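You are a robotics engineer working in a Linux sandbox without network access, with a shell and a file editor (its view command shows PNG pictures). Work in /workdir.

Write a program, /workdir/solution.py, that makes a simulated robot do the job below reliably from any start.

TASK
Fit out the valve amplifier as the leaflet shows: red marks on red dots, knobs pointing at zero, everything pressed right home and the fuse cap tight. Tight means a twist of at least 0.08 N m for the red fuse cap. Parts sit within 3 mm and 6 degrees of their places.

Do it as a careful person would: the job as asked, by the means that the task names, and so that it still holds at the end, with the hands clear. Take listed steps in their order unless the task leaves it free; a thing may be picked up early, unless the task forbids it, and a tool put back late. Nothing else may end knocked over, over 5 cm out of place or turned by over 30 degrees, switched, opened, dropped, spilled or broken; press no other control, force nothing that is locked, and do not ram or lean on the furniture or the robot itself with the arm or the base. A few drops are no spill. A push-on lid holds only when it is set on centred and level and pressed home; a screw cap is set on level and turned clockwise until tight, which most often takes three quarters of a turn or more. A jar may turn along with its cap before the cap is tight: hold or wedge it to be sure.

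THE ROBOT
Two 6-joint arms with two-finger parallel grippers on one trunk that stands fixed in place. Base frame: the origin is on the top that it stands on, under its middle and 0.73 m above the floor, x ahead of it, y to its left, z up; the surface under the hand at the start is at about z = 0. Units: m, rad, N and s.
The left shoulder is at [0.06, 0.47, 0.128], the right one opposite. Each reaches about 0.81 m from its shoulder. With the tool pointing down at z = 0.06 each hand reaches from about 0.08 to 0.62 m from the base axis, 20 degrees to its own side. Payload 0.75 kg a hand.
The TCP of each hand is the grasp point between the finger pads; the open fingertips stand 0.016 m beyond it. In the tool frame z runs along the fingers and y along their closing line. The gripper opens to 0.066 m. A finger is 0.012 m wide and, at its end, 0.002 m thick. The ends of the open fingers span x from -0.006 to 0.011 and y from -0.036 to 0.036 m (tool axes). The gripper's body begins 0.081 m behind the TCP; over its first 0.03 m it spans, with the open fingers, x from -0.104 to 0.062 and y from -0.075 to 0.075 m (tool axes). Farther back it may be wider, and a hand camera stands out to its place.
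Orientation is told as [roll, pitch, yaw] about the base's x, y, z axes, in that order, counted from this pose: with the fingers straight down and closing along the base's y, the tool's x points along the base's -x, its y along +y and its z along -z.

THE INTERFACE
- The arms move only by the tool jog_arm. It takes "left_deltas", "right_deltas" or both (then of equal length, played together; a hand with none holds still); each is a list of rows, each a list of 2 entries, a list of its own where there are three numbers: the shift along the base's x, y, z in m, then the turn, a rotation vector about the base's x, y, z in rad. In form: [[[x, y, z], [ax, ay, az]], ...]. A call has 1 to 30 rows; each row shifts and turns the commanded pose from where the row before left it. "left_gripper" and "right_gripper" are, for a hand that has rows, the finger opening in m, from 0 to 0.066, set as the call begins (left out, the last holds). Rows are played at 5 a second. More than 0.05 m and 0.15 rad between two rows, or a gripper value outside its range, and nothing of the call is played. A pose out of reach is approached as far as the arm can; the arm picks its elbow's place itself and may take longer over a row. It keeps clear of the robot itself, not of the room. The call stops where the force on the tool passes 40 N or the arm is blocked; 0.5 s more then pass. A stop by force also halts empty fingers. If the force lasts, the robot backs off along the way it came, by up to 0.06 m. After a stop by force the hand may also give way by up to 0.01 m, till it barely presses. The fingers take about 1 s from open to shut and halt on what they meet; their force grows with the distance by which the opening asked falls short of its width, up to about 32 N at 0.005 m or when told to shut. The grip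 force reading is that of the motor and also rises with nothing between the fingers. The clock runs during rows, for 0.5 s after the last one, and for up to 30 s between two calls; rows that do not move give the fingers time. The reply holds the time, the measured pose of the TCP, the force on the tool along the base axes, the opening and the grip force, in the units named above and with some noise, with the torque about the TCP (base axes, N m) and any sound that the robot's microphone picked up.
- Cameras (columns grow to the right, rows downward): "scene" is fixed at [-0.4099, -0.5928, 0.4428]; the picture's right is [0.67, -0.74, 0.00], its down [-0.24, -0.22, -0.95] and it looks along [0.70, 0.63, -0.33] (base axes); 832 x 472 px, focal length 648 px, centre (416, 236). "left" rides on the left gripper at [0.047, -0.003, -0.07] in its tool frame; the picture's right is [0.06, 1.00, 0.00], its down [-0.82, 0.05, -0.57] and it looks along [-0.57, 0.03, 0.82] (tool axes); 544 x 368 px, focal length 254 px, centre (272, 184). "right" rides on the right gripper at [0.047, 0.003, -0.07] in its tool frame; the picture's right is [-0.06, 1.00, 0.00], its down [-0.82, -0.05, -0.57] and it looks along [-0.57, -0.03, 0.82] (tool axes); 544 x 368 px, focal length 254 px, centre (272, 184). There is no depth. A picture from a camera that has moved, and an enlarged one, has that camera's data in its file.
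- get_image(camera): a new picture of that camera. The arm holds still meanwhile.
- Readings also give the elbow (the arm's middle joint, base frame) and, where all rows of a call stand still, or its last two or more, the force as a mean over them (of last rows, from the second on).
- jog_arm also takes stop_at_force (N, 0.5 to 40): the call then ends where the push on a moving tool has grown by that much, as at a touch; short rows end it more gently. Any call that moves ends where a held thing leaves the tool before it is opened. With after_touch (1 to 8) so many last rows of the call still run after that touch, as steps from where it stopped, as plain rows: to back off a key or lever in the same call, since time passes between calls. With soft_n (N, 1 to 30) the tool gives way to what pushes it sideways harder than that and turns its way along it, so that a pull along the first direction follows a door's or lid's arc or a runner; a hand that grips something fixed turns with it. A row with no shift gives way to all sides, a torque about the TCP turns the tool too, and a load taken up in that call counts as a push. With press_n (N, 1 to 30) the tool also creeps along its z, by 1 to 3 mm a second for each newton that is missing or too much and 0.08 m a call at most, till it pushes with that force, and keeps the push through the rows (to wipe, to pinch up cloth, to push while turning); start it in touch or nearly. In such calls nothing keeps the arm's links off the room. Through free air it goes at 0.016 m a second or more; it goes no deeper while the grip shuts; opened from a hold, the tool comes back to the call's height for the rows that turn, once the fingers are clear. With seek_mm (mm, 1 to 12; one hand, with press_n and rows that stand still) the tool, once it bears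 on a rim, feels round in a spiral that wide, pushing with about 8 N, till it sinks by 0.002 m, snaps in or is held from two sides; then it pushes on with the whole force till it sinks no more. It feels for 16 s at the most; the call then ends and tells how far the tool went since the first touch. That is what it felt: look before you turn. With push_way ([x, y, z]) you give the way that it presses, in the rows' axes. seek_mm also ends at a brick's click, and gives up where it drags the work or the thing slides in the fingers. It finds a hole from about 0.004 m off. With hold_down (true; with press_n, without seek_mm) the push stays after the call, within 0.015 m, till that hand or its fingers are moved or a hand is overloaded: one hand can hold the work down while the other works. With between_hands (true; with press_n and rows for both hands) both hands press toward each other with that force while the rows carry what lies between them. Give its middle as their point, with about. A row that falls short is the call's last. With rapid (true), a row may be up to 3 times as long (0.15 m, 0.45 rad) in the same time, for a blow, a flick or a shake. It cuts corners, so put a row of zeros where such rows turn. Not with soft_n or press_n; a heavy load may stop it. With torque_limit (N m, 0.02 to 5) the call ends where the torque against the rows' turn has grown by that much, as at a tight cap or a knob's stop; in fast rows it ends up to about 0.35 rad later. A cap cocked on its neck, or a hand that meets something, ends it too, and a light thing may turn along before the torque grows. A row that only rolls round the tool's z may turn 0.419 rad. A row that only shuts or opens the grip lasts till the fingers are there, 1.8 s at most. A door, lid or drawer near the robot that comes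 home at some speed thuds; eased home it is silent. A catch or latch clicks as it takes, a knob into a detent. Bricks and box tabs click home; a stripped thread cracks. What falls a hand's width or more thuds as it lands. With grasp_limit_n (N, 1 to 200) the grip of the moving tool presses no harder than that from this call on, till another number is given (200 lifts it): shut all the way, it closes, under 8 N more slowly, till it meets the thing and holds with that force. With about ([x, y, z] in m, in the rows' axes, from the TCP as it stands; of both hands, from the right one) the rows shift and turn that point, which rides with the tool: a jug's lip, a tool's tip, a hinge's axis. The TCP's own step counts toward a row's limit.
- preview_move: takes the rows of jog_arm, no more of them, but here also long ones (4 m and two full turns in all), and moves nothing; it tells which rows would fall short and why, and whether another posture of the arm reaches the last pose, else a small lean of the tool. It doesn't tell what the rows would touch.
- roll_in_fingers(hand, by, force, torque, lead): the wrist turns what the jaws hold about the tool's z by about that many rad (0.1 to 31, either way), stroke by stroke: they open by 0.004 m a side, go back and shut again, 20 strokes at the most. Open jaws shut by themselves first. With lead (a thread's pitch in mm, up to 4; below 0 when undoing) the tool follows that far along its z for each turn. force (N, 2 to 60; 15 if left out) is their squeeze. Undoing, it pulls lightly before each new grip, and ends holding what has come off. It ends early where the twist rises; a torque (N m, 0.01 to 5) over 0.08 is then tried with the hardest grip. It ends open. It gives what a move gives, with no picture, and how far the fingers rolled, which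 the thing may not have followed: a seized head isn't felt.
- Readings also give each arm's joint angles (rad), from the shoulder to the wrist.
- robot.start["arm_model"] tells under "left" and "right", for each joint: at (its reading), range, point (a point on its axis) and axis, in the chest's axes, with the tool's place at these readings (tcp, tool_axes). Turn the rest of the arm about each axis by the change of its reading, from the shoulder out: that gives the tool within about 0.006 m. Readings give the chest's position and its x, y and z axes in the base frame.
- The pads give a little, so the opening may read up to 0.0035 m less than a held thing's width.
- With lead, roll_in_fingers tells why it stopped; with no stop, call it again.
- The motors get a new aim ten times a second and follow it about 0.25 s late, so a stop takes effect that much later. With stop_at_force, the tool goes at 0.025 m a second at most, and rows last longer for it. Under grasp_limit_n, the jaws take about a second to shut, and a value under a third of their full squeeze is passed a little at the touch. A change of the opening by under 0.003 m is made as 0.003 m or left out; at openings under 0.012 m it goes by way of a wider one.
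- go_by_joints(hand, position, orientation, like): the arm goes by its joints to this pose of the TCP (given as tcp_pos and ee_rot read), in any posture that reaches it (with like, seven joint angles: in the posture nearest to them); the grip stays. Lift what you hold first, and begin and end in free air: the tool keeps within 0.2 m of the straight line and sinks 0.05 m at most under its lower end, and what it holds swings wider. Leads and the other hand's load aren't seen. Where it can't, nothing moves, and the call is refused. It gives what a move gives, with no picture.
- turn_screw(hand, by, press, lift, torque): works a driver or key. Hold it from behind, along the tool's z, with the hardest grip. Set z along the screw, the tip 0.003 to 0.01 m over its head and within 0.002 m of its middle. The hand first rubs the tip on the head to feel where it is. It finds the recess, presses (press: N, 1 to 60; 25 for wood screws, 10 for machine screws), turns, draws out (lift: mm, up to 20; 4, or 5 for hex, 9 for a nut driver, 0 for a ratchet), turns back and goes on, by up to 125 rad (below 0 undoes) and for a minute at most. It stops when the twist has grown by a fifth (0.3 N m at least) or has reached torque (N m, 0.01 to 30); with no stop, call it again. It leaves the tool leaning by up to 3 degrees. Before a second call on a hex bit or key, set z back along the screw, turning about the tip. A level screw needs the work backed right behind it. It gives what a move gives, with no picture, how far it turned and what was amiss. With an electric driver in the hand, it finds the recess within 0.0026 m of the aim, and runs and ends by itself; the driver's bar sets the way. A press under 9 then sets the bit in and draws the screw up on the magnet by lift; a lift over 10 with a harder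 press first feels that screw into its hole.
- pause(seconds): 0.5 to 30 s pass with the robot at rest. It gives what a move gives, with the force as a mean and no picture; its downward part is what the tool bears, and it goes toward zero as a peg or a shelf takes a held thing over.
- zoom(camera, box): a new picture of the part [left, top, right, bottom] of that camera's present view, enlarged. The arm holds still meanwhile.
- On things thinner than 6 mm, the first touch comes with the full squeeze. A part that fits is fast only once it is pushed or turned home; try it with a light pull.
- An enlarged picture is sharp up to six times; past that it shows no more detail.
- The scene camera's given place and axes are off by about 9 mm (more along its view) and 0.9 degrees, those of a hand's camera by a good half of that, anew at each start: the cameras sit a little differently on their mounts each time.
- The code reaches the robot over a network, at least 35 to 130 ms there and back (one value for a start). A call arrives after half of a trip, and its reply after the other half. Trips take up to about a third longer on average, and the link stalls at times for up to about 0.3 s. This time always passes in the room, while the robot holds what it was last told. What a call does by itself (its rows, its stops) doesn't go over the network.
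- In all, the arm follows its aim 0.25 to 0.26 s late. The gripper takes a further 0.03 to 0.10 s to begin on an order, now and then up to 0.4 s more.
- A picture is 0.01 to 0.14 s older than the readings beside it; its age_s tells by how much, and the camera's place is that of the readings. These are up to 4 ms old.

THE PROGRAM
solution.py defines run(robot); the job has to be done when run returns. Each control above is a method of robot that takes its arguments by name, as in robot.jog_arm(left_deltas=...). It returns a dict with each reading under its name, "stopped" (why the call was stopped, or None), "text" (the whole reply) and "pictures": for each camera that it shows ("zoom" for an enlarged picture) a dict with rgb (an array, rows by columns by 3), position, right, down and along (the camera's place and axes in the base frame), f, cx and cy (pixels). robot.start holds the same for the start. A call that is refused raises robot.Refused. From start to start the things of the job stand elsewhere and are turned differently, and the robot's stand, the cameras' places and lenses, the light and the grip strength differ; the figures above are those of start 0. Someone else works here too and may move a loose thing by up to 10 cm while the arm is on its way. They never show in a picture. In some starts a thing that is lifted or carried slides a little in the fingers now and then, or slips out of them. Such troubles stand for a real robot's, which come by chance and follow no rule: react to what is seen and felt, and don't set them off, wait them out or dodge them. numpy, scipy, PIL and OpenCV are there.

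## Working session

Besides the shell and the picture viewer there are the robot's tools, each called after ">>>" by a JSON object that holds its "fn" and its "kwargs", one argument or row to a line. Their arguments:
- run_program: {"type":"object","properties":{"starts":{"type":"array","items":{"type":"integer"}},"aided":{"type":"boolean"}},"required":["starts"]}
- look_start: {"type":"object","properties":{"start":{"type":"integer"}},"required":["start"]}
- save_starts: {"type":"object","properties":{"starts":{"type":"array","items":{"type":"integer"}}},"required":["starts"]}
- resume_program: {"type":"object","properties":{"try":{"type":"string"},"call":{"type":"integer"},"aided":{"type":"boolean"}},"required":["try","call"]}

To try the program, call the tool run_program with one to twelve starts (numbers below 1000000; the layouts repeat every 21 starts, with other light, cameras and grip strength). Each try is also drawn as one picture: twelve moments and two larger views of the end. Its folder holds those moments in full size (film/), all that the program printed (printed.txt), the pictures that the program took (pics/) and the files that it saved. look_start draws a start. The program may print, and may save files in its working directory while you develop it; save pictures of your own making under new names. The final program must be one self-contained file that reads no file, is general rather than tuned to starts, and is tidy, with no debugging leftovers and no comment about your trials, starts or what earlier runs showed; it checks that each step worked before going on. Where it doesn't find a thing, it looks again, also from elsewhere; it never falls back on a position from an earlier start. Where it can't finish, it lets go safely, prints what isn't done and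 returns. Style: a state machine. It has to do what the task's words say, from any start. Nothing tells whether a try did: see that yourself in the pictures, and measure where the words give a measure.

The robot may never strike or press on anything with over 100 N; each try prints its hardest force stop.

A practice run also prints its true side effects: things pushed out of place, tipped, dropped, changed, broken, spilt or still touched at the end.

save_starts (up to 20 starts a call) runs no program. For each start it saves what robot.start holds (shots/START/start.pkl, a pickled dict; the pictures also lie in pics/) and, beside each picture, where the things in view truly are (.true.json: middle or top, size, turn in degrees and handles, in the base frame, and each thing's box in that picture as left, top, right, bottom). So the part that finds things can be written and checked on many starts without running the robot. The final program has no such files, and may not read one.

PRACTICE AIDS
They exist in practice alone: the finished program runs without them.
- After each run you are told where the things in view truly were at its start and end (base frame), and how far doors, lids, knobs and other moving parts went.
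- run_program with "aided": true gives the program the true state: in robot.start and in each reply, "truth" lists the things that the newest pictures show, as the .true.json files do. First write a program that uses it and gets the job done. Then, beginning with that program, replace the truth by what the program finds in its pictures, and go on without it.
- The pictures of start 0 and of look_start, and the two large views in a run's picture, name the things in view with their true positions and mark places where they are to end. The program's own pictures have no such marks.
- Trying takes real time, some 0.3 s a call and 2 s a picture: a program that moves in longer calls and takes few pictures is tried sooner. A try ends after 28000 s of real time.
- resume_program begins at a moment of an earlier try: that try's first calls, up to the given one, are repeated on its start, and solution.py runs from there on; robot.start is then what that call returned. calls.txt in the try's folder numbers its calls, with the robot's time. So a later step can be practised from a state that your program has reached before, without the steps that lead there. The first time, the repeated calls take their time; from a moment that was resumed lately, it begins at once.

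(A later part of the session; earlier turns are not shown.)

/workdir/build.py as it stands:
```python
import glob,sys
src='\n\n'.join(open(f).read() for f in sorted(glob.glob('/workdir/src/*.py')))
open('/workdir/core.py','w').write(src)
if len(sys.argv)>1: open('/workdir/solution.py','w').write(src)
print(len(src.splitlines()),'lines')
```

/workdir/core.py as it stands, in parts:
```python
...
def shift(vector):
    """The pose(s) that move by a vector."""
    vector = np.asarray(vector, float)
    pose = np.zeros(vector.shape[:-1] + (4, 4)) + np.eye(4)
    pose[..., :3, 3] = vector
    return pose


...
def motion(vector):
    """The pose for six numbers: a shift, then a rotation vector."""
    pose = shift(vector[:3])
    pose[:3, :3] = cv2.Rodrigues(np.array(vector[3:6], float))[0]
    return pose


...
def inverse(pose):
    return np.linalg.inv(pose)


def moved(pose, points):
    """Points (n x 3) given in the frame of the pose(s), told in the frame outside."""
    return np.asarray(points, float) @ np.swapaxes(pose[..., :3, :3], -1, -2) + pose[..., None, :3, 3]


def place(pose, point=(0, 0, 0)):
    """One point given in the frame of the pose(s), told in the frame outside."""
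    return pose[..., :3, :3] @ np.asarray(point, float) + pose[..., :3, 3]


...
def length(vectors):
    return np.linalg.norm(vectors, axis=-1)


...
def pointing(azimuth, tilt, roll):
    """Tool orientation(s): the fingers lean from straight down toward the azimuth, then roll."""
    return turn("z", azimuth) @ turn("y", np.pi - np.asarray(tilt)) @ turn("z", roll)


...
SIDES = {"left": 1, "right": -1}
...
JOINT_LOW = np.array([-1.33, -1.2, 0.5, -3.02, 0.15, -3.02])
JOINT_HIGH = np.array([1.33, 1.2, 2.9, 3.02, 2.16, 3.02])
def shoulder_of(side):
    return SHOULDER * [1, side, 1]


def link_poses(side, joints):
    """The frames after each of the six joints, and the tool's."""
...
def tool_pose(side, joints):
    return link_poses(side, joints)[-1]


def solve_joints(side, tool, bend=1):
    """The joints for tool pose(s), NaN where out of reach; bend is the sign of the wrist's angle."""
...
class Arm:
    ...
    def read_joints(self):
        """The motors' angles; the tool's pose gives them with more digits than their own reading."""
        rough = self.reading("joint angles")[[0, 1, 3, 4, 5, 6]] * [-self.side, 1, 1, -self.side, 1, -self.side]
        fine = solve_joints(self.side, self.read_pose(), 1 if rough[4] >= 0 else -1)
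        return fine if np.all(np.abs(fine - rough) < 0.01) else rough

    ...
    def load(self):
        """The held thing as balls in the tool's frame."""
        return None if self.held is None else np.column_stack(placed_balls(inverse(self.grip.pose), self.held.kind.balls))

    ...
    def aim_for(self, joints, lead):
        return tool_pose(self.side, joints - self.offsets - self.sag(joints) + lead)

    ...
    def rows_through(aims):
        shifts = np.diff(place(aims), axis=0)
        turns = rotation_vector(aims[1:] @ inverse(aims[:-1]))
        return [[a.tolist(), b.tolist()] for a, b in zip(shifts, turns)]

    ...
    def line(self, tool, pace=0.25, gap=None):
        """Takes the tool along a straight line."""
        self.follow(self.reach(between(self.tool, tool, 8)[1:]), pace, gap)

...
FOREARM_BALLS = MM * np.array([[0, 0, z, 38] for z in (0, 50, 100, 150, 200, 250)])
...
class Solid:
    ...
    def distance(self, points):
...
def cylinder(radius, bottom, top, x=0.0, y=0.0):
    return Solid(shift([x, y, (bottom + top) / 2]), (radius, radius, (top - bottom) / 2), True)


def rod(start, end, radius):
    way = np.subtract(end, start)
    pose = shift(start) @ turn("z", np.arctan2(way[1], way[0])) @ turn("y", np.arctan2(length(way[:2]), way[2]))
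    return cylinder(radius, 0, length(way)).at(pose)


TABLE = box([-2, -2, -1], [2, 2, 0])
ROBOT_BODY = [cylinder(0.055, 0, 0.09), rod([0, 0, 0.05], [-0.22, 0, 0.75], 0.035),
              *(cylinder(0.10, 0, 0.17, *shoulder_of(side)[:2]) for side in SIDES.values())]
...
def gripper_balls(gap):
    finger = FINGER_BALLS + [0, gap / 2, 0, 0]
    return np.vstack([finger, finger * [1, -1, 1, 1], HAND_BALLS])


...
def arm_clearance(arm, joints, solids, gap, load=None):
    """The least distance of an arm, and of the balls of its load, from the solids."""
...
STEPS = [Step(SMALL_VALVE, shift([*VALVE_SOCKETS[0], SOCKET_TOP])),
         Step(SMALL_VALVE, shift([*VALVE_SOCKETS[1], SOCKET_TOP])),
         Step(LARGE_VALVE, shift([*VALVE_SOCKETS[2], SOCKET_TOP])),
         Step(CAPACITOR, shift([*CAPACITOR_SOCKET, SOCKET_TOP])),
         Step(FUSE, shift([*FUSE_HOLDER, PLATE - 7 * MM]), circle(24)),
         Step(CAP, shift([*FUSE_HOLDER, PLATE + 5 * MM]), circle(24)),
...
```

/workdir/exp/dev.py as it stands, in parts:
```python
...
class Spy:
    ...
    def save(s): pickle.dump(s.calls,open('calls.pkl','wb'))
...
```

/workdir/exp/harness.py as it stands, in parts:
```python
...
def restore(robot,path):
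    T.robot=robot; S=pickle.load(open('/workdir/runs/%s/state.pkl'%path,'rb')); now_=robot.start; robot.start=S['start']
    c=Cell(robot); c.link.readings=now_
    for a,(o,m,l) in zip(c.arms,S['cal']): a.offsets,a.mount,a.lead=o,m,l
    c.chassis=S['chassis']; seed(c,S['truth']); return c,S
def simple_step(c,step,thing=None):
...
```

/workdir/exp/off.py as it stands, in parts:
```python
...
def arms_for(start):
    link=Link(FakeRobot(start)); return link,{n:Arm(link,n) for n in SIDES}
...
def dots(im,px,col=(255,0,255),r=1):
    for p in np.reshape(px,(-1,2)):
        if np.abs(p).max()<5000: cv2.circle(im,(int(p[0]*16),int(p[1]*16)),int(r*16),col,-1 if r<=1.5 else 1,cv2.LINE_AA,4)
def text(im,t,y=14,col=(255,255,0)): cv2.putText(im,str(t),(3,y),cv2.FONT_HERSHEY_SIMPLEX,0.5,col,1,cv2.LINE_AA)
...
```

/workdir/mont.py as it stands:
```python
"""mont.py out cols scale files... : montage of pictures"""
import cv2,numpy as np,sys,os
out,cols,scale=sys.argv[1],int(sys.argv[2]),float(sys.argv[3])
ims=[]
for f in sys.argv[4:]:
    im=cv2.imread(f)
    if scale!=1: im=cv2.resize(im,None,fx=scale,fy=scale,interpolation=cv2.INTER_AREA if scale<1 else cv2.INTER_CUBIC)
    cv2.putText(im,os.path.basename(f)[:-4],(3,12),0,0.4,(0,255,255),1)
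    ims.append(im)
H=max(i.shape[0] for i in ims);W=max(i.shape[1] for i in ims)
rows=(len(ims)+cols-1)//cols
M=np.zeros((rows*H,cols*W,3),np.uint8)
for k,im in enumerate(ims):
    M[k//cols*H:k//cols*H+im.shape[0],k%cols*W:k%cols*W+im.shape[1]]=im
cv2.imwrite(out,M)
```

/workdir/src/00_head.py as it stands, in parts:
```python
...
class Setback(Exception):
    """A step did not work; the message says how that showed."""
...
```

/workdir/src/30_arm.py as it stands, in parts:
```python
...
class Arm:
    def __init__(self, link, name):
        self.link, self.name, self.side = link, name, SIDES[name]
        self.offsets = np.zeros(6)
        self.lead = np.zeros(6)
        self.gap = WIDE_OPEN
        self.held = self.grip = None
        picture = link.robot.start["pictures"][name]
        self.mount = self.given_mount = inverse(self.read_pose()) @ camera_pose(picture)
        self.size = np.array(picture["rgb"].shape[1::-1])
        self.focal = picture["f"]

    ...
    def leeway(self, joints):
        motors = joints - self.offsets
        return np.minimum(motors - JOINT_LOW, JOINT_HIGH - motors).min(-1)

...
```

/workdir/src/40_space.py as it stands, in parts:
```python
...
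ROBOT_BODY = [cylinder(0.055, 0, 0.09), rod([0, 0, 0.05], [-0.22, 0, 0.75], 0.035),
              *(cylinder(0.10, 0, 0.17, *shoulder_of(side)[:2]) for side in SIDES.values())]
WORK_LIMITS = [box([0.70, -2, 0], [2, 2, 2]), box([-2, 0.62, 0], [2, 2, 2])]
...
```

```bash
cd /workdir && cat > sh.sh <<'E'
#!/bin/bash
# sh.sh run cols scale n1 n2 ... -> v/a.png
r=$1; c=$2; s=$3; shift 3; f=""; for n in "$@"; do f="$f $(printf 'runs/%s/t/%03d.jpg' $r $n)"; done; python3 mont.py v/a.png $c $s $f
E
chmod +x sh.sh; cat runs/017_start24/log.txt; ./sh.sh 017_start24 3 0.7 1 2 3
```

```text
[[-0.02  1.    0.    0.58]
 [-1.   -0.02  0.    0.03]
 [ 0.    0.    1.    0.  ]
 [ 0.    0.    0.    1.  ]]
[3|186] locate [1] valve block 0.70 d [ 3.3  3.4  2.5  0.   0.5 89.9] 
[6|190] locate [2] small valve 0.57 d [  2.    1.4  59.5   0.  173.6  -3.4] 
[6|190] mark [3] small valve 0.60 d [ -0.1  -0.4   0.1  -0.2   0.7 101. ]  mark 0.75 26
mark found True
[6|190] grip left cost 3.76 h36 w28 tilt 38 eye [ 11.  -7. 135.]
plan cpu 0.610146177
Traceback (most recent call last):
  File "/workdir/exp/dev.py", line 31, in run
    try: f(robot)
         ~^^^^^^^
  File "solution.py", line 7, in run
    for step in STEPS[:1]: simple_step(c,step)
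                           ~~~~~~~~~~~^^^^^^^^
  File "/workdir/exp/harness.py", line 66, in simple_step
    take(c,arm,thing,grip)
    ~~~~^^^^^^^^^^^^^^^^^^
  File "/workdir/core.py", line 1730, in take
    cell.go(arm, arm.reach(thing.pose @ grip.pose @ shift(-UP * STAND_OFF)), WIDE_OPEN)
    ~~~~~~~^^^^^^^^^^^^^^^^^^^^^^^^^^^^^^^^^^^^^^^^^^^^^^^^^^^^^^^^^^^^^^^^^^^^^^^^^^^^
  File "/workdir/core.py", line 1451, in go
    raise Setback(f"no free way for the {arm.name} arm")
core.Setback: no free way for the left arm
```

View /workdir/v/a.png

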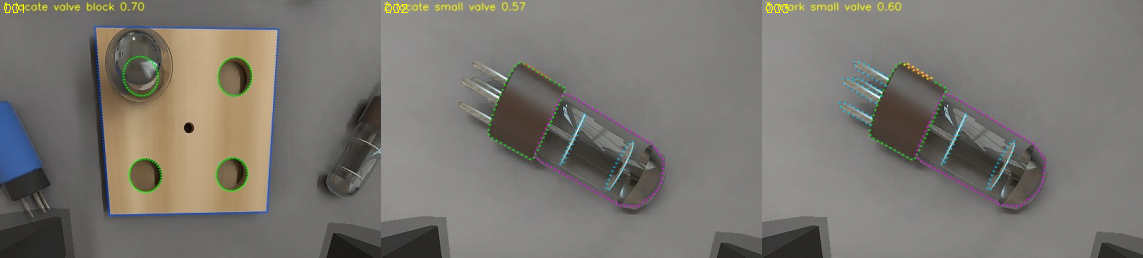

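```bash
cd /workdir && python3 - <<'E'
import pickle,numpy as np
C=pickle.load(open('runs/017_start24/calls.pkl','rb'))
for n,k,r in C[-5:]: print(n,len(k.get('left_deltas',[])),r['text'][:700])
print(C[4][2]['left_joint angles'],C[4][2]['left_tcp_pos'])
E
wc -l src/*.py
```

```text
zoom 0 2.50 times; it has an f, cx and cy of its own
preview_move 19 left hand would fall short: row 18, 19 (row 18: the arm would meet the robot's body; short by 0.004 m and 0.035 rad; no clear posture reaches the last pose from here; it does with the tool turned by [0.087, 0.14, -0.209] rad about the base axes)
preview_move 24 left hand would fall short: row 24 (row 24: the arm would meet the robot's body; short by 0.011 m and 0.035 rad; no clear posture reaches the last pose from here; it does with the tool turned by [0.087, 0.14, -0.209] rad about the base axes)
preview_move 20 left hand would fall short: row 20 (row 20: the arm would meet the robot's body; short by 0.011 m and 0.035 rad; no clear posture reaches the last pose from here; it does with the tool turned by [0.087, 0.14, -0.209] rad about the base axes)
preview_move 25 left hand would fall short: row 25 (row 25: the arm would meet the robot's body; short by 0.01 m and 0.017 rad; no clear posture reaches the last pose from here; it does with the tool turned by [0.087, 0.14, -0.209] rad about the base axes)
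[0.798, -0.173, 0.0, 2.147, 0.105, 1.414, 0.656] [0.2093, 0.2875, 0.1233]
   30 src/00_head.py
    2 src/01_trace.py
  100 src/10_geometry.py
   59 src/20_kinematics.py
  256 src/30_arm.py
  149 src/40_space.py
   97 src/50_view.py
  146 src/52_chassis.py
  116 src/54_shapes.py
  144 src/56_fitting.py
  153 src/58_things.py
   65 src/60_looking.py
   61 src/62_examining.py
  133 src/70_cell.py
  124 src/74_planning.py
  126 src/80_handling.py
  106 src/84_inserting.py
 1867 total
```

```bash
cd /workdir && cat > solution.py <<'E'
import sys; sys.path[:0]=['/workdir','/workdir/exp']
from harness import *
import re
@guarded
def run(robot):
    c,S=restore(robot,'016_start24'); rng=np.random.default_rng(0); out=[]
    for arm,n in zip(c.arms,(450,150)):
        u0=arm.read_joints(); k=0
        while k<n:
            p=np.array([rng.uniform(-0.05,0.4),arm.side*rng.uniform(-0.1,0.55),rng.uniform(0.02,0.25)])
            g=solve_joints(arm.side,shift(p)@pointing(rng.uniform(-np.pi,np.pi),rng.uniform(0,1.3),rng.uniform(-np.pi,np.pi)))
            if not(np.all(g>JOINT_LOW)&np.all(g<JOINT_HIGH)): continue
            if g[2]<2.1 and abs(g[0])<1.1 and rng.random()<0.85: continue
            if arm_clearance(arm,g,[TABLE],0.066)<0: continue
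            path=u0+np.linspace(0,1,31)[:,None]**0.7*(g-u0); k+=1
            try: r=robot.preview_move(**{arm.name+'_deltas':arm.rows_through(tool_pose(arm.side,path))})
            except robot.Refused as e: continue
            out.append((arm.side,path,r['text']))
    pickle.dump(out,open('pv.pkl','wb'))
E
```

```text
(no output)
```

>>> {"fn": "resume_program", "kwargs": {
  "try": "016_start24",
  "call": 108
}}

```text
start 24: the program ran to its end; ended at 207 s after 600 calls; force stops 0; side effects: none; picture: runs/018_start24/film.png
truly, at the start (base frame, m): amplifier chassis middle [0.361, 0.006, 0.048], turned -85.0 degrees; small valve middle [0.163, 0.281, 0.015], turned -21.0 degrees; small valve middle [0.219, 0.139, 0.015], turned 9.0 degrees; large valve middle [0.338, 0.237, 0.059], turned -105.0 degrees; blue can capacitor middle [0.433, 0.294, 0.017], turned 26.0 degrees; red fuse cap middle [0.199, -0.287, 0.011], turned 103.0 degrees; large cream knob middle [0.037, 0.081, 0.01], turned 114.0 degrees; small cream knob middle [0.2, 0.023, 0.01], turned 140.0 degrees; valve guard middle [0.34, -0.283, 0.032], turned -70.0 degrees; beech fuse block middle [0.179, -0.133, 0.008], turned -87.0 degrees; beech valve block middle [0.305, 0.27, 0.011], turned -90.0 degrees; leaflet middle [0.582, 0.029, 0.133], turned -91.0 degrees; green dotted key middle [0.365, -0.398, 0.009], turned -89.0 degrees; purple dotted key middle [0.365, -0.452, 0.009], turned -90.0 degrees; black key middle [0.22, -0.445, 0.015], turned -89.0 degrees; orange dotted key middle [0.365, -0.506, 0.009], turned -91.0 degrees
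truly, at the end (base frame, m): amplifier chassis middle [0.361, 0.006, 0.048], turned -85.0 degrees; small valve middle [0.163, 0.281, 0.015], turned -21.0 degrees; small valve middle [0.219, 0.139, 0.015], turned 9.0 degrees; large valve middle [0.338, 0.237, 0.059], turned -105.0 degrees; blue can capacitor middle [0.433, 0.294, 0.017], turned 26.0 degrees; red fuse cap middle [0.199, -0.287, 0.011], turned 103.0 degrees; large cream knob middle [0.037, 0.081, 0.01], turned 114.0 degrees; small cream knob middle [0.2, 0.023, 0.01], turned 140.0 degrees; valve guard middle [0.34, -0.283, 0.032], turned -70.0 degrees; black key middle [0.22, -0.445, 0.015], turned -89.0 degrees; black key middle [0.22, -0.5, 0.015], turned -92.0 degrees; purple dotted key middle [0.365, -0.452, 0.009], turned -90.0 degrees; black key middle [0.22, -0.555, 0.015], turned -86.0 degrees; green dotted key middle [0.365, -0.398, 0.009], turned -89.0 degrees; orange dotted key middle [0.365, -0.506, 0.009], turned -91.0 degrees; blue dotted key middle [0.365, -0.56, 0.009], turned -89.0 degrees
```

```bash
cd /workdir/exp && cat > pv.py <<'E'
from off import *
import re,collections
O=pickle.load(open(sorted(glob.glob('/workdir/runs/*/pv.pkl'))[-1],'rb'))
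good=[];bad=[];why=[]
for s,path,t in O:
    m=re.search(r'\(row (\d+): ([^;]*);',t)
    if m: k=int(m[1]); bad.append((s,*path[k])); why.append(m[2]); good+=[(s,*p) for p in path[max(1,k-6):k]]
    else: good+=[(s,*p) for p in path[-6:]]
good=np.array(good); bad=np.array(bad); print(len(O),len(good),collections.Counter(why))
def feats(X):
    F=[]
    for x in X:
        s=int(x[0]); fr=link_poses(s,x[1:]); B=gripper_balls(0.066); C=moved(fr[6],B[:,:3]); sh=shoulder_of(s)
        Cf=moved(fr[2],FOREARM_BALLS[3:,:3])
        d=lambda S:(S.distance(C)-B[:,3]).min()
        w=place(fr[3])-sh
        F.append([d(rod(sh,place(fr[1],[0,0,0.3]),0.0)),d(cylinder(0.0,0,0.128,*sh[:2])),min(d(S) for S in ROBOT_BODY[:2]),min((S.distance(Cf)-0.038).min() for S in ROBOT_BODY[:2]),length(w),d(rod(place(fr[2]),place(fr[2],[0,0,0.2]),0))])
    return np.array(F)*1000
if __name__=='__main__':
    G,Bd=feats(good),feats(bad)
    print('good min',G.min(0),np.percentile(G,1,axis=0),good[:,1:].min(0),good[:,1:].max(0))
    for i in np.argsort(Bd[:,1])[::3]: print(bad[i],Bd[i].round(),why[i][14:40])
E
python3 pv.py | cut -c1-150 | head -70
```

```text
600 3600 Counter({"the arm would meet the robot's body": 68})
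good min [ 29.66  29.66  -4.94 124.28 139.55   4.25] [ 48.37  49.73  45.12 180.11 170.54  24.91] [-1.33 -1.2   0.51 -2.44  0.17 -3.01] [1.32 1.   2.87
[ 1.    0.61 -0.86  2.59  0.02  1.64 -1.9 ] [ 23.  23. 418. 389. 221.  51.] meet the robot's body
[ 1.   -0.83 -0.75  2.5  -0.09  1.95  0.1 ] [ 32.  33. 306. 381. 247.  51.] meet the robot's body
[-1.    0.5  -0.49  2.54  0.04  1.62  1.66] [ 39.  38. 332. 401. 234.  50.] meet the robot's body
[-1.    1.02 -0.96  2.74 -0.23  1.26  1.48] [ 38.  38. 311. 392. 180.  49.] meet the robot's body
[ 1.   -0.81 -0.62  2.46 -0.24  2.06  0.38] [ 37.  40. 281. 372. 257.  48.] meet the robot's body
[ 1.    0.99 -0.5   2.44 -0.17  2.06  0.14] [ 39.  45. 425. 468. 263.  48.] meet the robot's body
[ 1.    0.32 -0.16  2.44 -0.03  1.9   1.28] [ 40.  47. 425. 497. 263.  52.] meet the robot's body
[ 1.    0.25 -0.78  2.61 -0.14  1.44 -1.16] [ 49.  49. 404. 407. 217.  49.] meet the robot's body
[-1.    0.72 -1.04  2.47 -0.28  1.91  2.05] [ 46.  51. 385. 414. 255.  52.] meet the robot's body
[ 1.    0.12 -1.    2.43 -0.03  1.94 -1.6 ] [ 42.  52. 407. 396. 267.  52.] meet the robot's body
[-1.   -1.15 -0.11  2.45 -0.07  1.91  0.84] [ 49.  55. 467. 551. 260.  52.] meet the robot's body
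[-1.    0.15 -0.43  2.82  0.9   1.17  0.87] [ 64.  64. 269. 415. 156.  48.] meet the robot's body
[ 1.   -1.03 -0.55  2.6  -0.43  1.43 -0.66] [ 69.  69. 231. 343. 219.  49.] meet the robot's body
[ 1.    0.23 -0.6   2.77 -0.6   0.97  1.7 ] [ 72.  72. 368. 418. 168.  47.] meet the robot's body
[-1.    0.14 -0.08  2.64  0.68  1.6   1.44] [ 77.  77. 282. 430. 209.  50.] meet the robot's body
[ 1.   -0.94 -0.61  2.59  0.01  1.36 -2.63] [ 80.  80. 288. 358. 221.  49.] meet the robot's body
[ 1.    0.69  0.13  2.58 -0.62  1.59 -2.1 ] [ 78.  85. 390. 541. 225.  50.] meet the robot's body
[ 1.   -0.81 -0.49  2.67  0.14  0.93 -2.42] [ 90.  90. 295. 363. 199.  47.] meet the robot's body
[ 1.   -0.8  -0.05  2.67  0.86  1.2  -2.78] [ 96.  95. 286. 321. 199.  48.] meet the robot's body
[ 1.   -0.35 -0.51  2.62  0.13  1.16  0.36] [ 97.  97. 350. 416. 214.  48.] meet the robot's body
[ 1.   -1.3  -0.44  2.54 -0.09  1.34  0.49] [ 99.  99. 182. 300. 236.  49.] meet the robot's body
[ 1.   -0.38 -0.13  2.44 -0.31  1.39 -0.87] [109. 109. 310. 409. 262.  49.] meet the robot's body
[ 1.    1.17 -0.99  2.36 -0.31  1.73 -2.15] [119. 119. 452. 350. 285.  51.] meet the robot's body
```

```bash
cd /workdir/exp && cat > pv2.py <<'E'
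from pv import *
def pts(X):
    fr=link_poses(1,X[:,1:]); return fr
def D(X):
    fr=link_poses(1,X[:,1:]); out={}
    H={'tip':[0,0,0],'fing':[0,0,-.05],'body':[0,0,-.1],'lump':[-.082,0,-.123],'cam':[.05,0,-.073],'neck':[0,0,-.15],'wrist':[0,0,-.2]}
    Pn={k:place(fr[6],v) for k,v in H.items()}; Pn['railA']=place(fr[6],[0,.06,-.1]); Pn['railB']=place(fr[6],[0,-.06,-.1])
    for k,p in Pn.items():
        for name,T in(('upper',fr[1]),('waist',fr[0])):
            q=np.einsum('nij,ni->nj',T[:,:3,:3],p-place(T)); out[k,name]=q
    return out
g,b=D(good),D(bad)
im=np.full((600,1300,3),255,np.uint8)
for j,k in enumerate(('tip','body','lump','wrist')):
    for S,col in((g,(120,200,120)),(b,(255,0,0))):
        q=S[k,'waist']; r=np.hypot(q[:,0],q[:,1])*np.sign(q[:,0]); dots(im[:, j*325:],np.c_[r*800+60,420-q[:,2]*1000][r<0.33],col,1.4)
    cv2.line(im,(j*325+60,0),(j*325+60,600),(0,0,0)); text(im[:,j*325:],k,col=(0,0,0))
cv2.line(im,(0,420),(1300,420),(0,0,0)); save('a.png',im)
E
python3 pv2.py
```

```text
600 3600 Counter({"the arm would meet the robot's body": 68})
```

View /workdir/v/a.png

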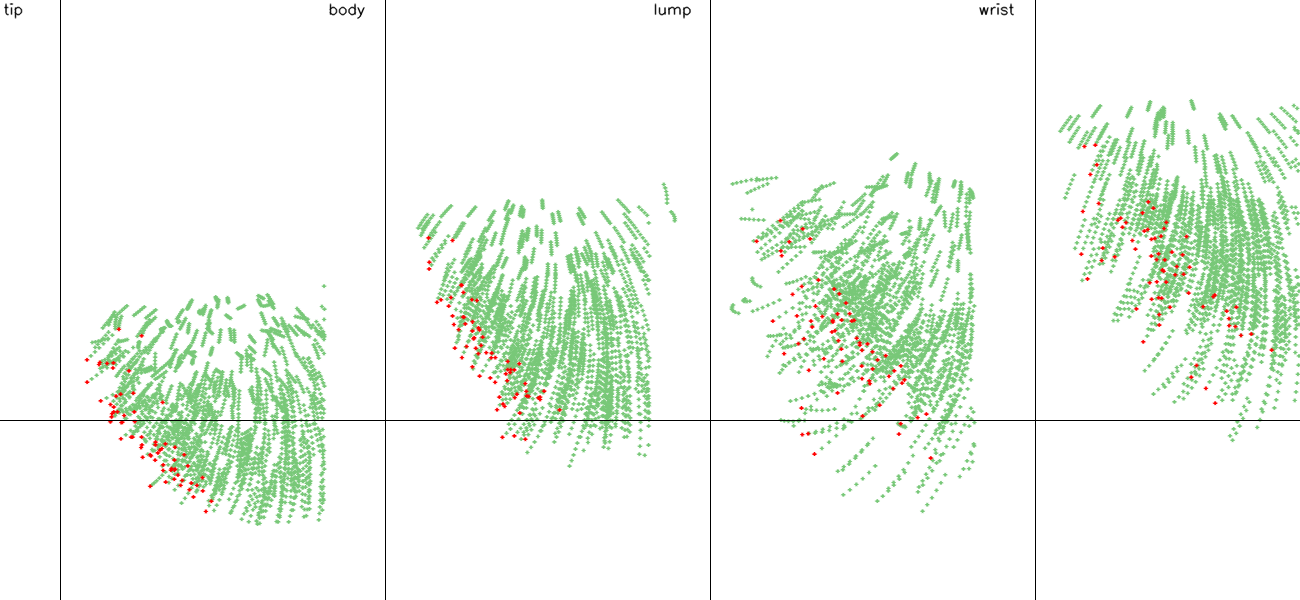

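```bash
cd /workdir/exp && cat > pv3.py <<'E'
from pv import *
def ball(X,frame):
    fr=link_poses(1,X[:,1:]); B=gripper_balls(0.066); return moved(inverse(fr[frame])@fr[6],B[:,:3]),B[:,3]
res=[]
for frame in(0,1):
    (g,r),(b,_)=ball(good,frame),ball(bad,frame)
    for x in np.arange(-0.1,0.2,0.02):
        for z in np.arange(-0.14,0.3,0.02):
            dg=(length(g-[x,0,z])-r).min(1); db=(length(b-[x,0,z])-r).min(1); t=np.percentile(db,97); res.append(((dg<t).mean(),frame,x,z,t))
print(np.array(sorted(res)[:4])*[100,1,1000,1000,1000])
res=[]
for hz in np.arange(-0.2,0.02,0.02):
  for frame in(0,1):
    f=lambda X:(lambda fr:place(inverse(fr[frame])@fr[6],[0,0,hz]))(link_poses(1,X[:,1:])); g,b=f(good),f(bad)
    for x in np.arange(-0.1,0.2,0.02):
        for z in np.arange(-0.14,0.3,0.02):
            dg=length(g-[x,0,z]); db=length(b-[x,0,z]); t=np.percentile(db,97); res.append(((dg<t).mean(),frame,x,z,t,hz))
print(np.array(sorted(res)[:4])*[100,1,1000,1000,1000,1000])
im=np.full((500,1200,3),255,np.uint8)
for S,col in((good,(120,200,120)),(bad,(255,0,0))):
    dots(im,np.c_[(S[:,3]-2)*600,480-S[:,5]*220][S[:,3]>2],col,1.4)
    dots(im,np.c_[600+(S[:,3]-2)*600,480-(S[:,5]*np.cos(S[:,4])+.3)*190][S[:,3]>2],col,1.4)
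save('a.png',im)
E
python3 pv3.py
```

```text
600 3600 Counter({"the arm would meet the robot's body": 68})
[[  11.58    0.   -100.   -140.    235.71]
 [  11.83    0.    -80.   -120.    209.64]
 [  12.53    0.    -60.   -100.    184.22]
 [  12.86    0.   -100.   -120.    226.36]]
[[  13.33    0.   -100.   -120.    287.29  -40.  ]
 [  13.64    0.   -100.   -140.    287.07  -20.  ]
 [  13.89    0.    -80.   -100.    262.21  -40.  ]
 [  14.69    0.    -60.    -80.    237.85  -40.  ]]
```

View /workdir/v/a.png

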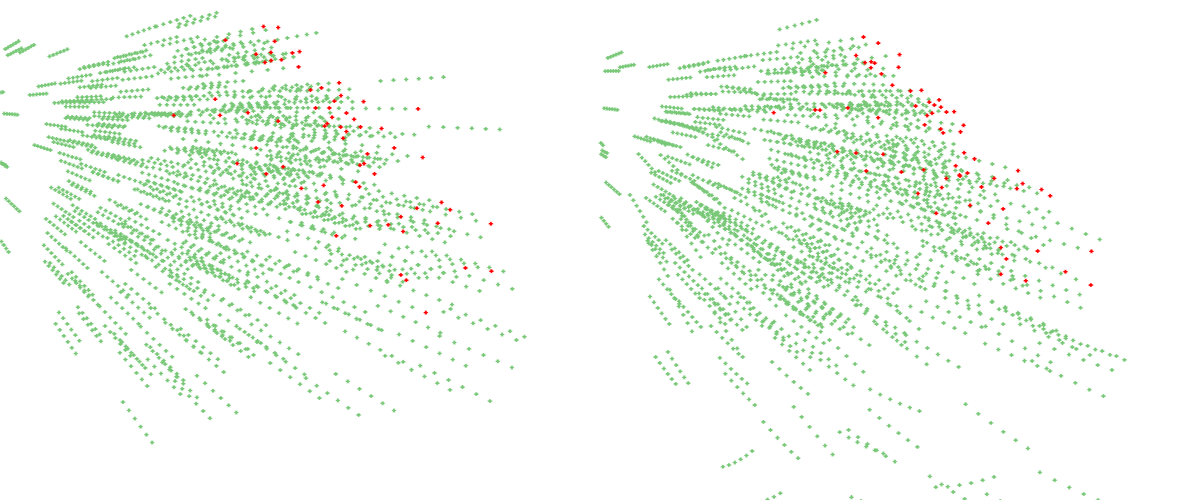

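```bash
cd /workdir/exp && cat > pv3.py <<'E'
from pv import *
H=MM*np.array([[0,0,0],[0,0,-100],[-82,0,-123],[0,58,-99],[0,-58,-99],[0,0,-200],[51,0,-73]])
def d(X,lo):
    fr=link_poses(1,X[:,1:]); p=moved(inverse(fr[1])@fr[6],H); q=p.copy(); q[...,2]-=np.clip(q[...,2],lo,0.3); return length(q)*1000,p*1000
g,pg=d(good,0); b,pb=d(bad,0)
print(g.min(0),np.percentile(g,1,axis=0))
for i in np.argsort(b[:,2])[::2]: print(bad[i,2:],b[i].round(),pb[i,2].round(),pb[i,0].round())
E
python3 pv3.py
```

```text
600 3600 Counter({"the arm would meet the robot's body": 68})
[ 56.76 118.28  87.84  76.87  68.29 139.15  66.57] [ 80.63 140.72 117.16 117.19 108.79 169.36 106.89]
[ 0.13  2.58 -0.62  1.59 -2.1 ] [147. 162. 111. 161. 173. 220. 201.] [110.  13.  27.] [  81. -116.  -38.]
[-0.08  2.64  0.68  1.6   1.44] [146. 150. 116. 186. 118. 205. 185.] [112. -15. -24.] [ 66. 125. -33.]
[ 0.04  2.61 -0.48  1.48 -1.71] [130. 147. 123. 123. 182. 211. 178.] [117.  36.  -8.] [ 67. -92. -63.]
[-0.49  2.67  0.14  0.93 -2.42] [183. 163. 133. 124. 211. 197. 199.] [115.  67.  -4.] [ 109.   22. -145.]
[-0.57  2.57  0.31  1.75  1.66] [ 80. 138. 142. 163. 117. 223. 153.] [131. -55.  13.] [ 46.  61. -24.]
[-0.87  2.7  -0.66  1.69 -0.44] [129. 129. 155.  77. 183. 189. 128.] [137. -25. -67.] [  38. -122.  -17.]
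[-0.86  2.59  0.02  1.64 -1.9 ] [ 62. 129. 159. 103. 163. 217. 124.] [138.  79.  33.] [ 40.   4. -48.]
[-0.51  2.68  0.31  0.91  1.56] [191. 166. 161. 222. 113. 194. 191.] [142. -60. -48.] [ 115.   49. -145.]
[-0.73  2.45  0.28  1.95  1.6 ] [ 83. 161. 172. 179. 141. 251. 166.] [162. -60.  35.] [66. 50. 11.]
[-0.96  2.74 -0.23  1.26  1.48] [117. 114. 174. 165.  75. 178.  95.] [144. -96. -24.] [  32.  -43. -104.]
[-1.    2.56 -0.24  1.72  2.11] [ 74. 139. 175. 175. 109. 225. 120.] [153. -85.  66.] [ 48. -46. -31.]
[-0.25  2.46 -0.17  1.63 -1.84] [105. 168. 175. 140. 201. 248. 175.] [163.  65.  32.] [ 87. -34. -47.]
[-0.55  2.53  0.16  1.69  1.3 ] [ 77. 147. 179. 181. 117. 233. 141.] [166. -65.  -8.] [ 59.  32. -38.]
[-0.84  2.57  0.27  1.61  0.88] [ 93. 142. 182. 185. 108. 223. 130.] [172. -40. -44.] [ 57.  53. -50.]
[-0.54  2.7   0.54  1.47 -1.86] [126. 126. 189.  87. 173. 187.  97.] [155. 108.  31.] [ 41. 101. -63.]
[-0.75  2.5  -0.09  1.95  0.1 ] [ 50. 144. 192. 148. 159. 240. 104.] [188. -17. -38.] [ 47. -17.   8.]
[-0.89  2.58 -0.19  1.67  1.48] [ 72. 134. 194. 165. 109. 220. 102.] [169. -95.  15.] [ 45. -38. -41.]
[-0.49  2.5  -0.08  1.88 -0.29] [ 54. 146. 197. 144. 166. 240. 108.] [192.  16. -40.] [ 52. -15.  -5.]
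[-1.04  2.47 -0.28  1.91  2.05] [ 81. 157. 199. 186. 131. 247. 129.] [179. -86.  90.] [ 63. -51.   5.]
[-0.6   2.77 -0.6   0.97  1.7 ] [182. 144. 200. 196. 101. 167. 130.] [ 169. -106.  -17.] [  81.  -92. -135.]
[-0.5   2.44 -0.17  2.06  0.14] [ 67. 158. 201. 156. 177. 254. 119.] [198. -29. -22.] [ 60. -30.  31.]
[-0.68  2.55 -0.15  1.65 -0.36] [ 76. 141. 202. 128. 171. 226. 102.] [194.  17. -56.] [ 54. -29. -46.]
[-0.62  2.46 -0.24  2.06  0.38] [ 69. 153. 203. 148. 172. 248. 113.] [195. -54. -16.] [ 56. -41.  32.]
[-0.7   2.46  0.32  2.    0.02] [ 85. 159. 204. 189. 144. 249. 121.] [200.  31. -28.] [63. 57. 22.]
[-0.71  2.53  0.19  1.78 -1.03] [ 65. 141. 206. 132. 157. 231. 101.] [188.  85.  -6.] [ 49.  37. -21.]
[-0.56  2.6  -0.3   1.61  0.86] [ 90. 134. 211. 150. 135. 214.  82.] [192. -83. -30.] [ 47. -59. -49.]
[-0.43  2.5   0.08  1.33  1.34] [148. 177. 214. 227. 131. 239. 166.] [200. -74. -16.] [112.  15. -95.]
[-1.05  2.37  0.4   2.    0.33] [113. 182. 220. 219. 157. 268. 151.] [219.  15. -16.] [89. 70. 28.]
[-0.27  2.53  0.3   1.27 -1.61] [164. 178. 228. 132. 229. 232. 158.] [205. 100.  11.] [117.  56. -99.]
[-0.51  2.62  0.13  1.16  0.36] [154. 157. 235. 192. 139. 210. 111.] [224. -23. -69.] [  93.   24. -120.]
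[-0.13  2.44 -0.31  1.39 -0.87] [164. 194. 238. 149. 244. 253. 177.] [232.  40. -33.] [132. -59. -77.]
[-0.44  2.54 -0.09  1.34  0.49] [136. 164. 244. 188. 158. 230. 111.] [235. -44. -50.] [ 96. -18. -94.]
[-0.    2.37 -0.11  1.66  0.89] [125. 193. 259. 220. 173. 270. 151.] [249. -72.   2.] [116. -22. -40.]
[0.11 2.29 0.17 1.66 0.48] [151. 215. 278. 248. 192. 286. 172.] [277. -24.  -7.] [143.  33. -33.]
```

```bash
cd /workdir/exp && cat > pv3.py <<'E'
from pv import *
def ball(X):
    fr=link_poses(1,X[:,1:]); B=gripper_balls(0.066); return moved(inverse(fr[0])@fr[6],B[:,:3]),B[:,3]
(g,r),(b,_)=ball(good),ball(bad)
res=[]
for h1 in np.arange(0.04,0.15,0.01):
  for r1 in np.arange(0.08,0.14,0.005):
    for h2 in np.arange(0.14,0.28,0.02):
      for r2 in np.arange(0.04,0.12,0.01):
        S=[cylinder(r1,-0.128,h1-0.128),cylinder(r2,-0.128,h2-0.128)]
        f=lambda p:np.min([(s.distance(p)-r).min(1) for s in S],0)
        db=f(b)
        if np.sort(db)[-3]<0.002: res.append(((f(g[::5])<0.002).mean()*100,h1,r1,h2,r2,db.max()*1000))
print(np.array(sorted(res)[:6]).round(3).tolist())
E
python3 pv3.py
```

```text
600 3600 Counter({"the arm would meet the robot's body": 68})
[[8.333, 0.09, 0.115, 0.2, 0.05, 230.653], [9.583, 0.1, 0.115, 0.2, 0.05, 227.989], [9.583, 0.11, 0.115, 0.2, 0.04, 225.661], [9.722, 0.09, 0.12, 0.2, 0.05, 225.861], [9.861, 0.08, 0.115, 0.2, 0.06, 233.646], [10.139, 0.09, 0.115, 0.22, 0.05, 230.653]]
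```

```bash
cd /workdir && python3 - <<'E'
def sub(f,a,b,cnt=1):
    s=open(f).read(); assert a in s,(f,a); open(f,'w').write(s.replace(a,b,cnt))
sub('src/40_space.py','''              *(cylinder(0.10, 0, 0.17, *shoulder_of(side)[:2]) for side in SIDES.values())]''','''              *(cylinder(radius, 0, top, *shoulder_of(side)[:2]) for side in SIDES.values()
                for radius, top in ((0.113, 0.095), (0.06, 0.2)))]''')
sub('src/30_arm.py','''        motors = joints - self.offsets
        return np.minimum(motors - JOINT_LOW, JOINT_HIGH - motors).min(-1)''','''        """How far the joints are from their limits and from postures that the robot has refused."""
        motors = joints - self.offsets
        return np.min([np.minimum(motors - JOINT_LOW, JOINT_HIGH - motors).min(-1),
                       *(length(joints - posture) - 0.15 for posture in self.refused)], 0)''')
sub('src/30_arm.py','''        self.held = self.grip = None
''','''        self.held = self.grip = None
        self.refused = []
''')
sub('src/70_cell.py','''        raise Setback(f"no free way for''','''        arm.refused.append(goal)
        raise Setback(f"no free way for''')
E
cat > exp/ed.py <<'E'
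def sub(f,a,b,cnt=1):
    f='/workdir/'+(f if '/' in f else 'src/'+f); s=open(f).read(); assert a in s,(f,a); open(f,'w').write(s.replace(a,b,cnt))
def between(f,a,b,new):
    f='/workdir/'+(f if '/' in f else 'src/'+f); s=open(f).read(); i=s.index(a); j=s.index(b,i) if b else len(s); open(f,'w').write(s[:i]+new+s[j:])
E
cat > solution.py <<'E'
import sys; sys.path[:0]=['/workdir','/workdir/exp']
from harness import *
@guarded
def run(robot):
    c,S=restore(robot,'016_start24')
    for step in STEPS[:1]: simple_step(c,step)
E
python3 build.py
```

```text
1904 lines
```

>>> {"fn": "resume_program", "kwargs": {
  "try": "016_start24",
  "call": 108
}}

```text
start 24: the program ran to its end; ended at 236 s after 38 calls; force stops 0; side effects: none; picture: runs/019_start24/film.png
truly, at the start (base frame, m): amplifier chassis middle [0.361, 0.006, 0.048], turned -85.0 degrees; small valve middle [0.163, 0.281, 0.015], turned -21.0 degrees; small valve middle [0.219, 0.139, 0.015], turned 9.0 degrees; large valve middle [0.338, 0.237, 0.059], turned -105.0 degrees; blue can capacitor middle [0.433, 0.294, 0.017], turned 26.0 degrees; red fuse cap middle [0.199, -0.287, 0.011], turned 103.0 degrees; large cream knob middle [0.037, 0.081, 0.01], turned 114.0 degrees; small cream knob middle [0.2, 0.023, 0.01], turned 140.0 degrees; valve guard middle [0.34, -0.283, 0.032], turned -70.0 degrees; beech fuse block middle [0.179, -0.133, 0.008], turned -87.0 degrees; beech valve block middle [0.305, 0.27, 0.011], turned -90.0 degrees; leaflet middle [0.582, 0.029, 0.133], turned -91.0 degrees; green dotted key middle [0.365, -0.398, 0.009], turned -89.0 degrees; purple dotted key middle [0.365, -0.452, 0.009], turned -90.0 degrees; black key middle [0.22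, -0.445, 0.015], turned -89.0 degrees; orange dotted key middle [0.365, -0.506, 0.009], turned -91.0 degrees
truly, at the end (base frame, m): amplifier chassis middle [0.361, 0.006, 0.048], turned -85.0 degrees; small valve middle [0.27, 0.302, 0.05], turned 75.0 degrees; small valve middle [0.219, 0.139, 0.015], turned 9.0 degrees; large valve middle [0.337, 0.237, 0.059], turned -105.0 degrees; blue can capacitor middle [0.433, 0.294, 0.017], turned 26.0 degrees; red fuse cap middle [0.199, -0.287, 0.011], turned 103.0 degrees; large cream knob middle [0.037, 0.081, 0.01], turned 114.0 degrees; small cream knob middle [0.2, 0.023, 0.01], turned 140.0 degrees; valve guard middle [0.34, -0.283, 0.032], turned -70.0 degrees; beech valve block middle [0.304, 0.27, 0.011], turned -90.0 degrees; black key middle [0.22, -0.445, 0.015], turned -89.0 degrees; black key middle [0.22, -0.5, 0.015], turned -92.0 degrees; purple dotted key middle [0.365, -0.452, 0.009], turned -90.0 degrees; black key middle [0.22, -0.555, 0.015], turned -86.0 degrees; green dotted key middle [0.365, -0.398, 0.009], turned -89.0 degrees; orange dotted key middle [0.365, -0.506, 0.009], turned -91.0 degrees
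EXC core.Missing: the small valve is not where it was
```

```bash
cd /workdir && cat runs/019_start24/log.txt | cut -c1-170
```

```text
[3|186] locate [1] valve block 0.70 d [ 3.7  3.5  2.6 -0.1  0.5 89.9] 
[6|190] locate [2] small valve 0.56 d [  2.1   1.5  59.7   0.  173.5  -3.6] 
[6|190] mark [3] small valve 0.60 d [ -0.1  -0.5   0.1  -0.1   0.7 100.9]  mark 0.74 26
mark found True
[6|190] grip left cost 4.55 h36 w28 tilt 68 eye [ 98. -14.  22.]
plan cpu 0.524492007
[9|193] last look [4] small valve 0.55 d [ 0.3 -0.5  0.8 -0.4  0.6 -0. ] 
[13|200] closed 27.4 F 33.1 miss [-0.1  0.8  0.8 -0.1 -0.   0.1]
[15|202] held [5] small valve 0.60 d [-0.3 -0.7 -0.3 -0.6 -1.1 -1. ] 
[15|202] place {'cost': 2.951, 'index': np.int64(29)}
[19|211] held [6] small valve 0.50 d [-0.   0.  -0.  -0.   0.   0.6] 
[22|217] above rest [-0.2 -0.6 17.7 -0.1  0.1  0.4]
   push F0 left 18.9 [-1.  -0.1 18.9  1.1  4.8  5.2] [ 1.3 -0.7  2.1]  
   push F0 left 16.1 [-1.8  0.  16.1  1.7  6.9  0.7] [-0.3 -0.6  2.9]  
   push F0 left 13.5 [-1.6  0.2 13.5  2.2  6.6  1.9] [0.2 1.3 2.7]  
   push F0 left 10.3 [-2.2  0.2 10.3  1.6  8.4 -0.7] [ 0.3 -0.1  2. ]  
   push F0 left 6.7 [-1.5  0.8  6.7  4.4  5.5  2.4] [1.4 0.4 1.9]  
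   push F0 left 4.1 [-2.   0.6  4.1  3.1  8.5  0.9] [0.6 0.6 1.3]  
   push F0 left 1.5 [-2.2  0.6  1.5  0.3  7.6 -0.3] [-0.9 -0.4  4.6]  
   push F0 left 1.4 [-2.3  0.5  1.4 -3.3  8.8 -1.5] [-0.9 -0.3  8. ]  
   push F3 left 1.4 [-2.3  0.4  1.4 -6.2  9.4 -1.6] [-1.5  0.1 10.5]  
   push F6 left 1.3 [ -2.1   0.2   1.3 -10.2   9.7   2.1] [-0.3  2.1 12.1]  
[38|236] locate [7] small valve 0.29 d [ -1.6   2.9  -2.    0.4   1.1 -75. ] 
Traceback (most recent call last):
  File "/workdir/exp/dev.py", line 31, in run
    try: f(robot)
         ~^^^^^^^
  File "solution.py", line 6, in run
    for step in STEPS[:1]: simple_step(c,step)
                           ~~~~~~~~~~~^^^^^^^^
  File "/workdir/exp/harness.py", line 63, in simple_step
    v=locate(c,arm,thing)
  File "/workdir/core.py", line 1702, in locate
    raise Missing(thing)
core.Missing: the small valve is not where it was
```

```bash
cd /workdir && ./sh.sh 019_start24 4 0.6 4 5 6 7
```

```text
(no output)
```

View /workdir/v/a.png

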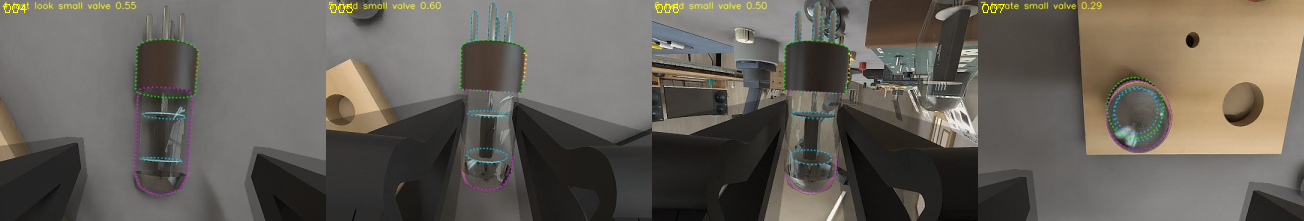

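```bash
cd /workdir/exp && cat > jd.py <<'E'
from off import *
run,side,a,b=sys.argv[1],sys.argv[2],int(sys.argv[3]),int(sys.argv[4])
C=pickle.load(open('/workdir/runs/%s/calls.pkl'%run,'rb'))
S=pickle.load(open('/workdir/runs/016_start24/state.pkl','rb')); link,A=arms_for(S['start']); arm=A[side]
aim=None
for i,(n,k,r) in enumerate(C[a-1:b],a):
    if side+'_tcp_pos' not in r: continue
    link.readings=r; q=arm.read_joints()
    if aim is None: aim=arm.aim_for(q,0); q0=q; a0=solve_joints(arm.side,aim); print(q); continue
    for d,w in k.get(side+'_deltas',[]): p=place(aim)+d; aim=motion([0,0,0,*w])@aim; aim[:3,3]=p
    qa=solve_joints(arm.side,aim); print(i,'q',((q-q0)*1000).round(1),'aim-q',((qa-a0-q+q0)*1000).round(1),r[side+'_wrist_force'],r[side+'_moment'])
E
python3 jd.py 019_start24 left 19 33
```

```text
[-0.01  0.26  2.3  -0.92  1.51  2.64]
21 q [-5.8  7.5 -7.   3.1  8.2  2.4] aim-q [ 3.5 -6.3  5.7 -7.9 -5.1 -3.4] [1.2, -1.0, 2.0] [0.01, 0.12, -0.08]
22 q [-0.5 -0.5  2.4 -5.8  0.3  1. ] aim-q [ 1.6 -4.5  2.1 -1.5 -2.4 -5.5] [1.6, 0.2, 2.3] [-0.03, 0.11, -0.05]
23 q [-1.5  7.6  4.4 -2.8 -3.6  3.2] aim-q [-7.1 -3.8 -2.7  1.4  0.1 -2.9] [1.3, -0.7, 2.1] [-0.06, 0.08, 0.03]
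24 q [-2.7 17.3  4.3 -0.4 -6.7 10.3] aim-q [ 2.1 -4.6 -1.6 -1.7 -2.2 -1.8] [-0.3, -0.6, 2.9] [-0.01, 0.08, -0.01]
25 q [ -2.   25.2   5.2  -1.2 -12.1  17.6] aim-q [-6.6 -3.7 -1.5 -1.5 -2.  -0.8] [0.2, 1.3, 2.7] [-0.01, 0.09, -0.05]
26 q [ -2.6  36.4   5.4  -0.7 -16.1  26.5] aim-q [ 2.  -6.6 -1.1 -2.8 -2.9 -2.2] [0.3, -0.1, 2.0] [-0.04, 0.05, 0.0]
27 q [ -0.9  45.7   6.4  -1.3 -25.7  36. ] aim-q [-7.7 -5.9 -1.3 -2.9  1.  -2.7] [1.4, 0.4, 1.9] [-0.02, 0.14, -0.08]
28 q [ -1.3  56.    6.3  -1.8 -28.3  43.1] aim-q [-7.3 -4.5 -0.5 -3.5 -3.1  0.8] [0.6, 0.6, 1.3] [0.0, 0.1, -0.06]
29 q [ -0.5  65.9   7.   -2.7 -31.5  54.5] aim-q [-0.1 -5.9 -0.6 -3.4 -4.7 -3.2] [-0.9, -0.4, 4.6] [0.1, -0.06, 0.06]
30 q [  0.4  68.8   5.9  -3.  -28.4  57.3] aim-q [ -1.   -3.8   0.6  -3.5 -10.7  -1.5] [-0.9, -0.3, 8.0] [0.12, -0.08, 0.0]
31 q [  1.1  70.8   5.6  -4.  -26.5  59.9] aim-q [ -1.7  -2.6   1.9  -0.5 -17.7  -4. ] [-1.5, 0.1, 10.5] [0.17, -0.06, 0.02]
32 q [  3.3  72.8   7.3  -7.7 -26.   64.1] aim-q [ -4.   -1.4   1.2   5.3 -23.4  -8.2] [-0.3, 2.1, 12.1] [-0.03, 0.03, -0.09]
33 q [  3.4  73.7   6.6  -8.5 -24.2  64.1] aim-q [ -0.3 -11.3   1.    1.1  -2.4  -7.7] [0.8, -1.4, 2.2] [0.12, -0.03, 0.05]
```

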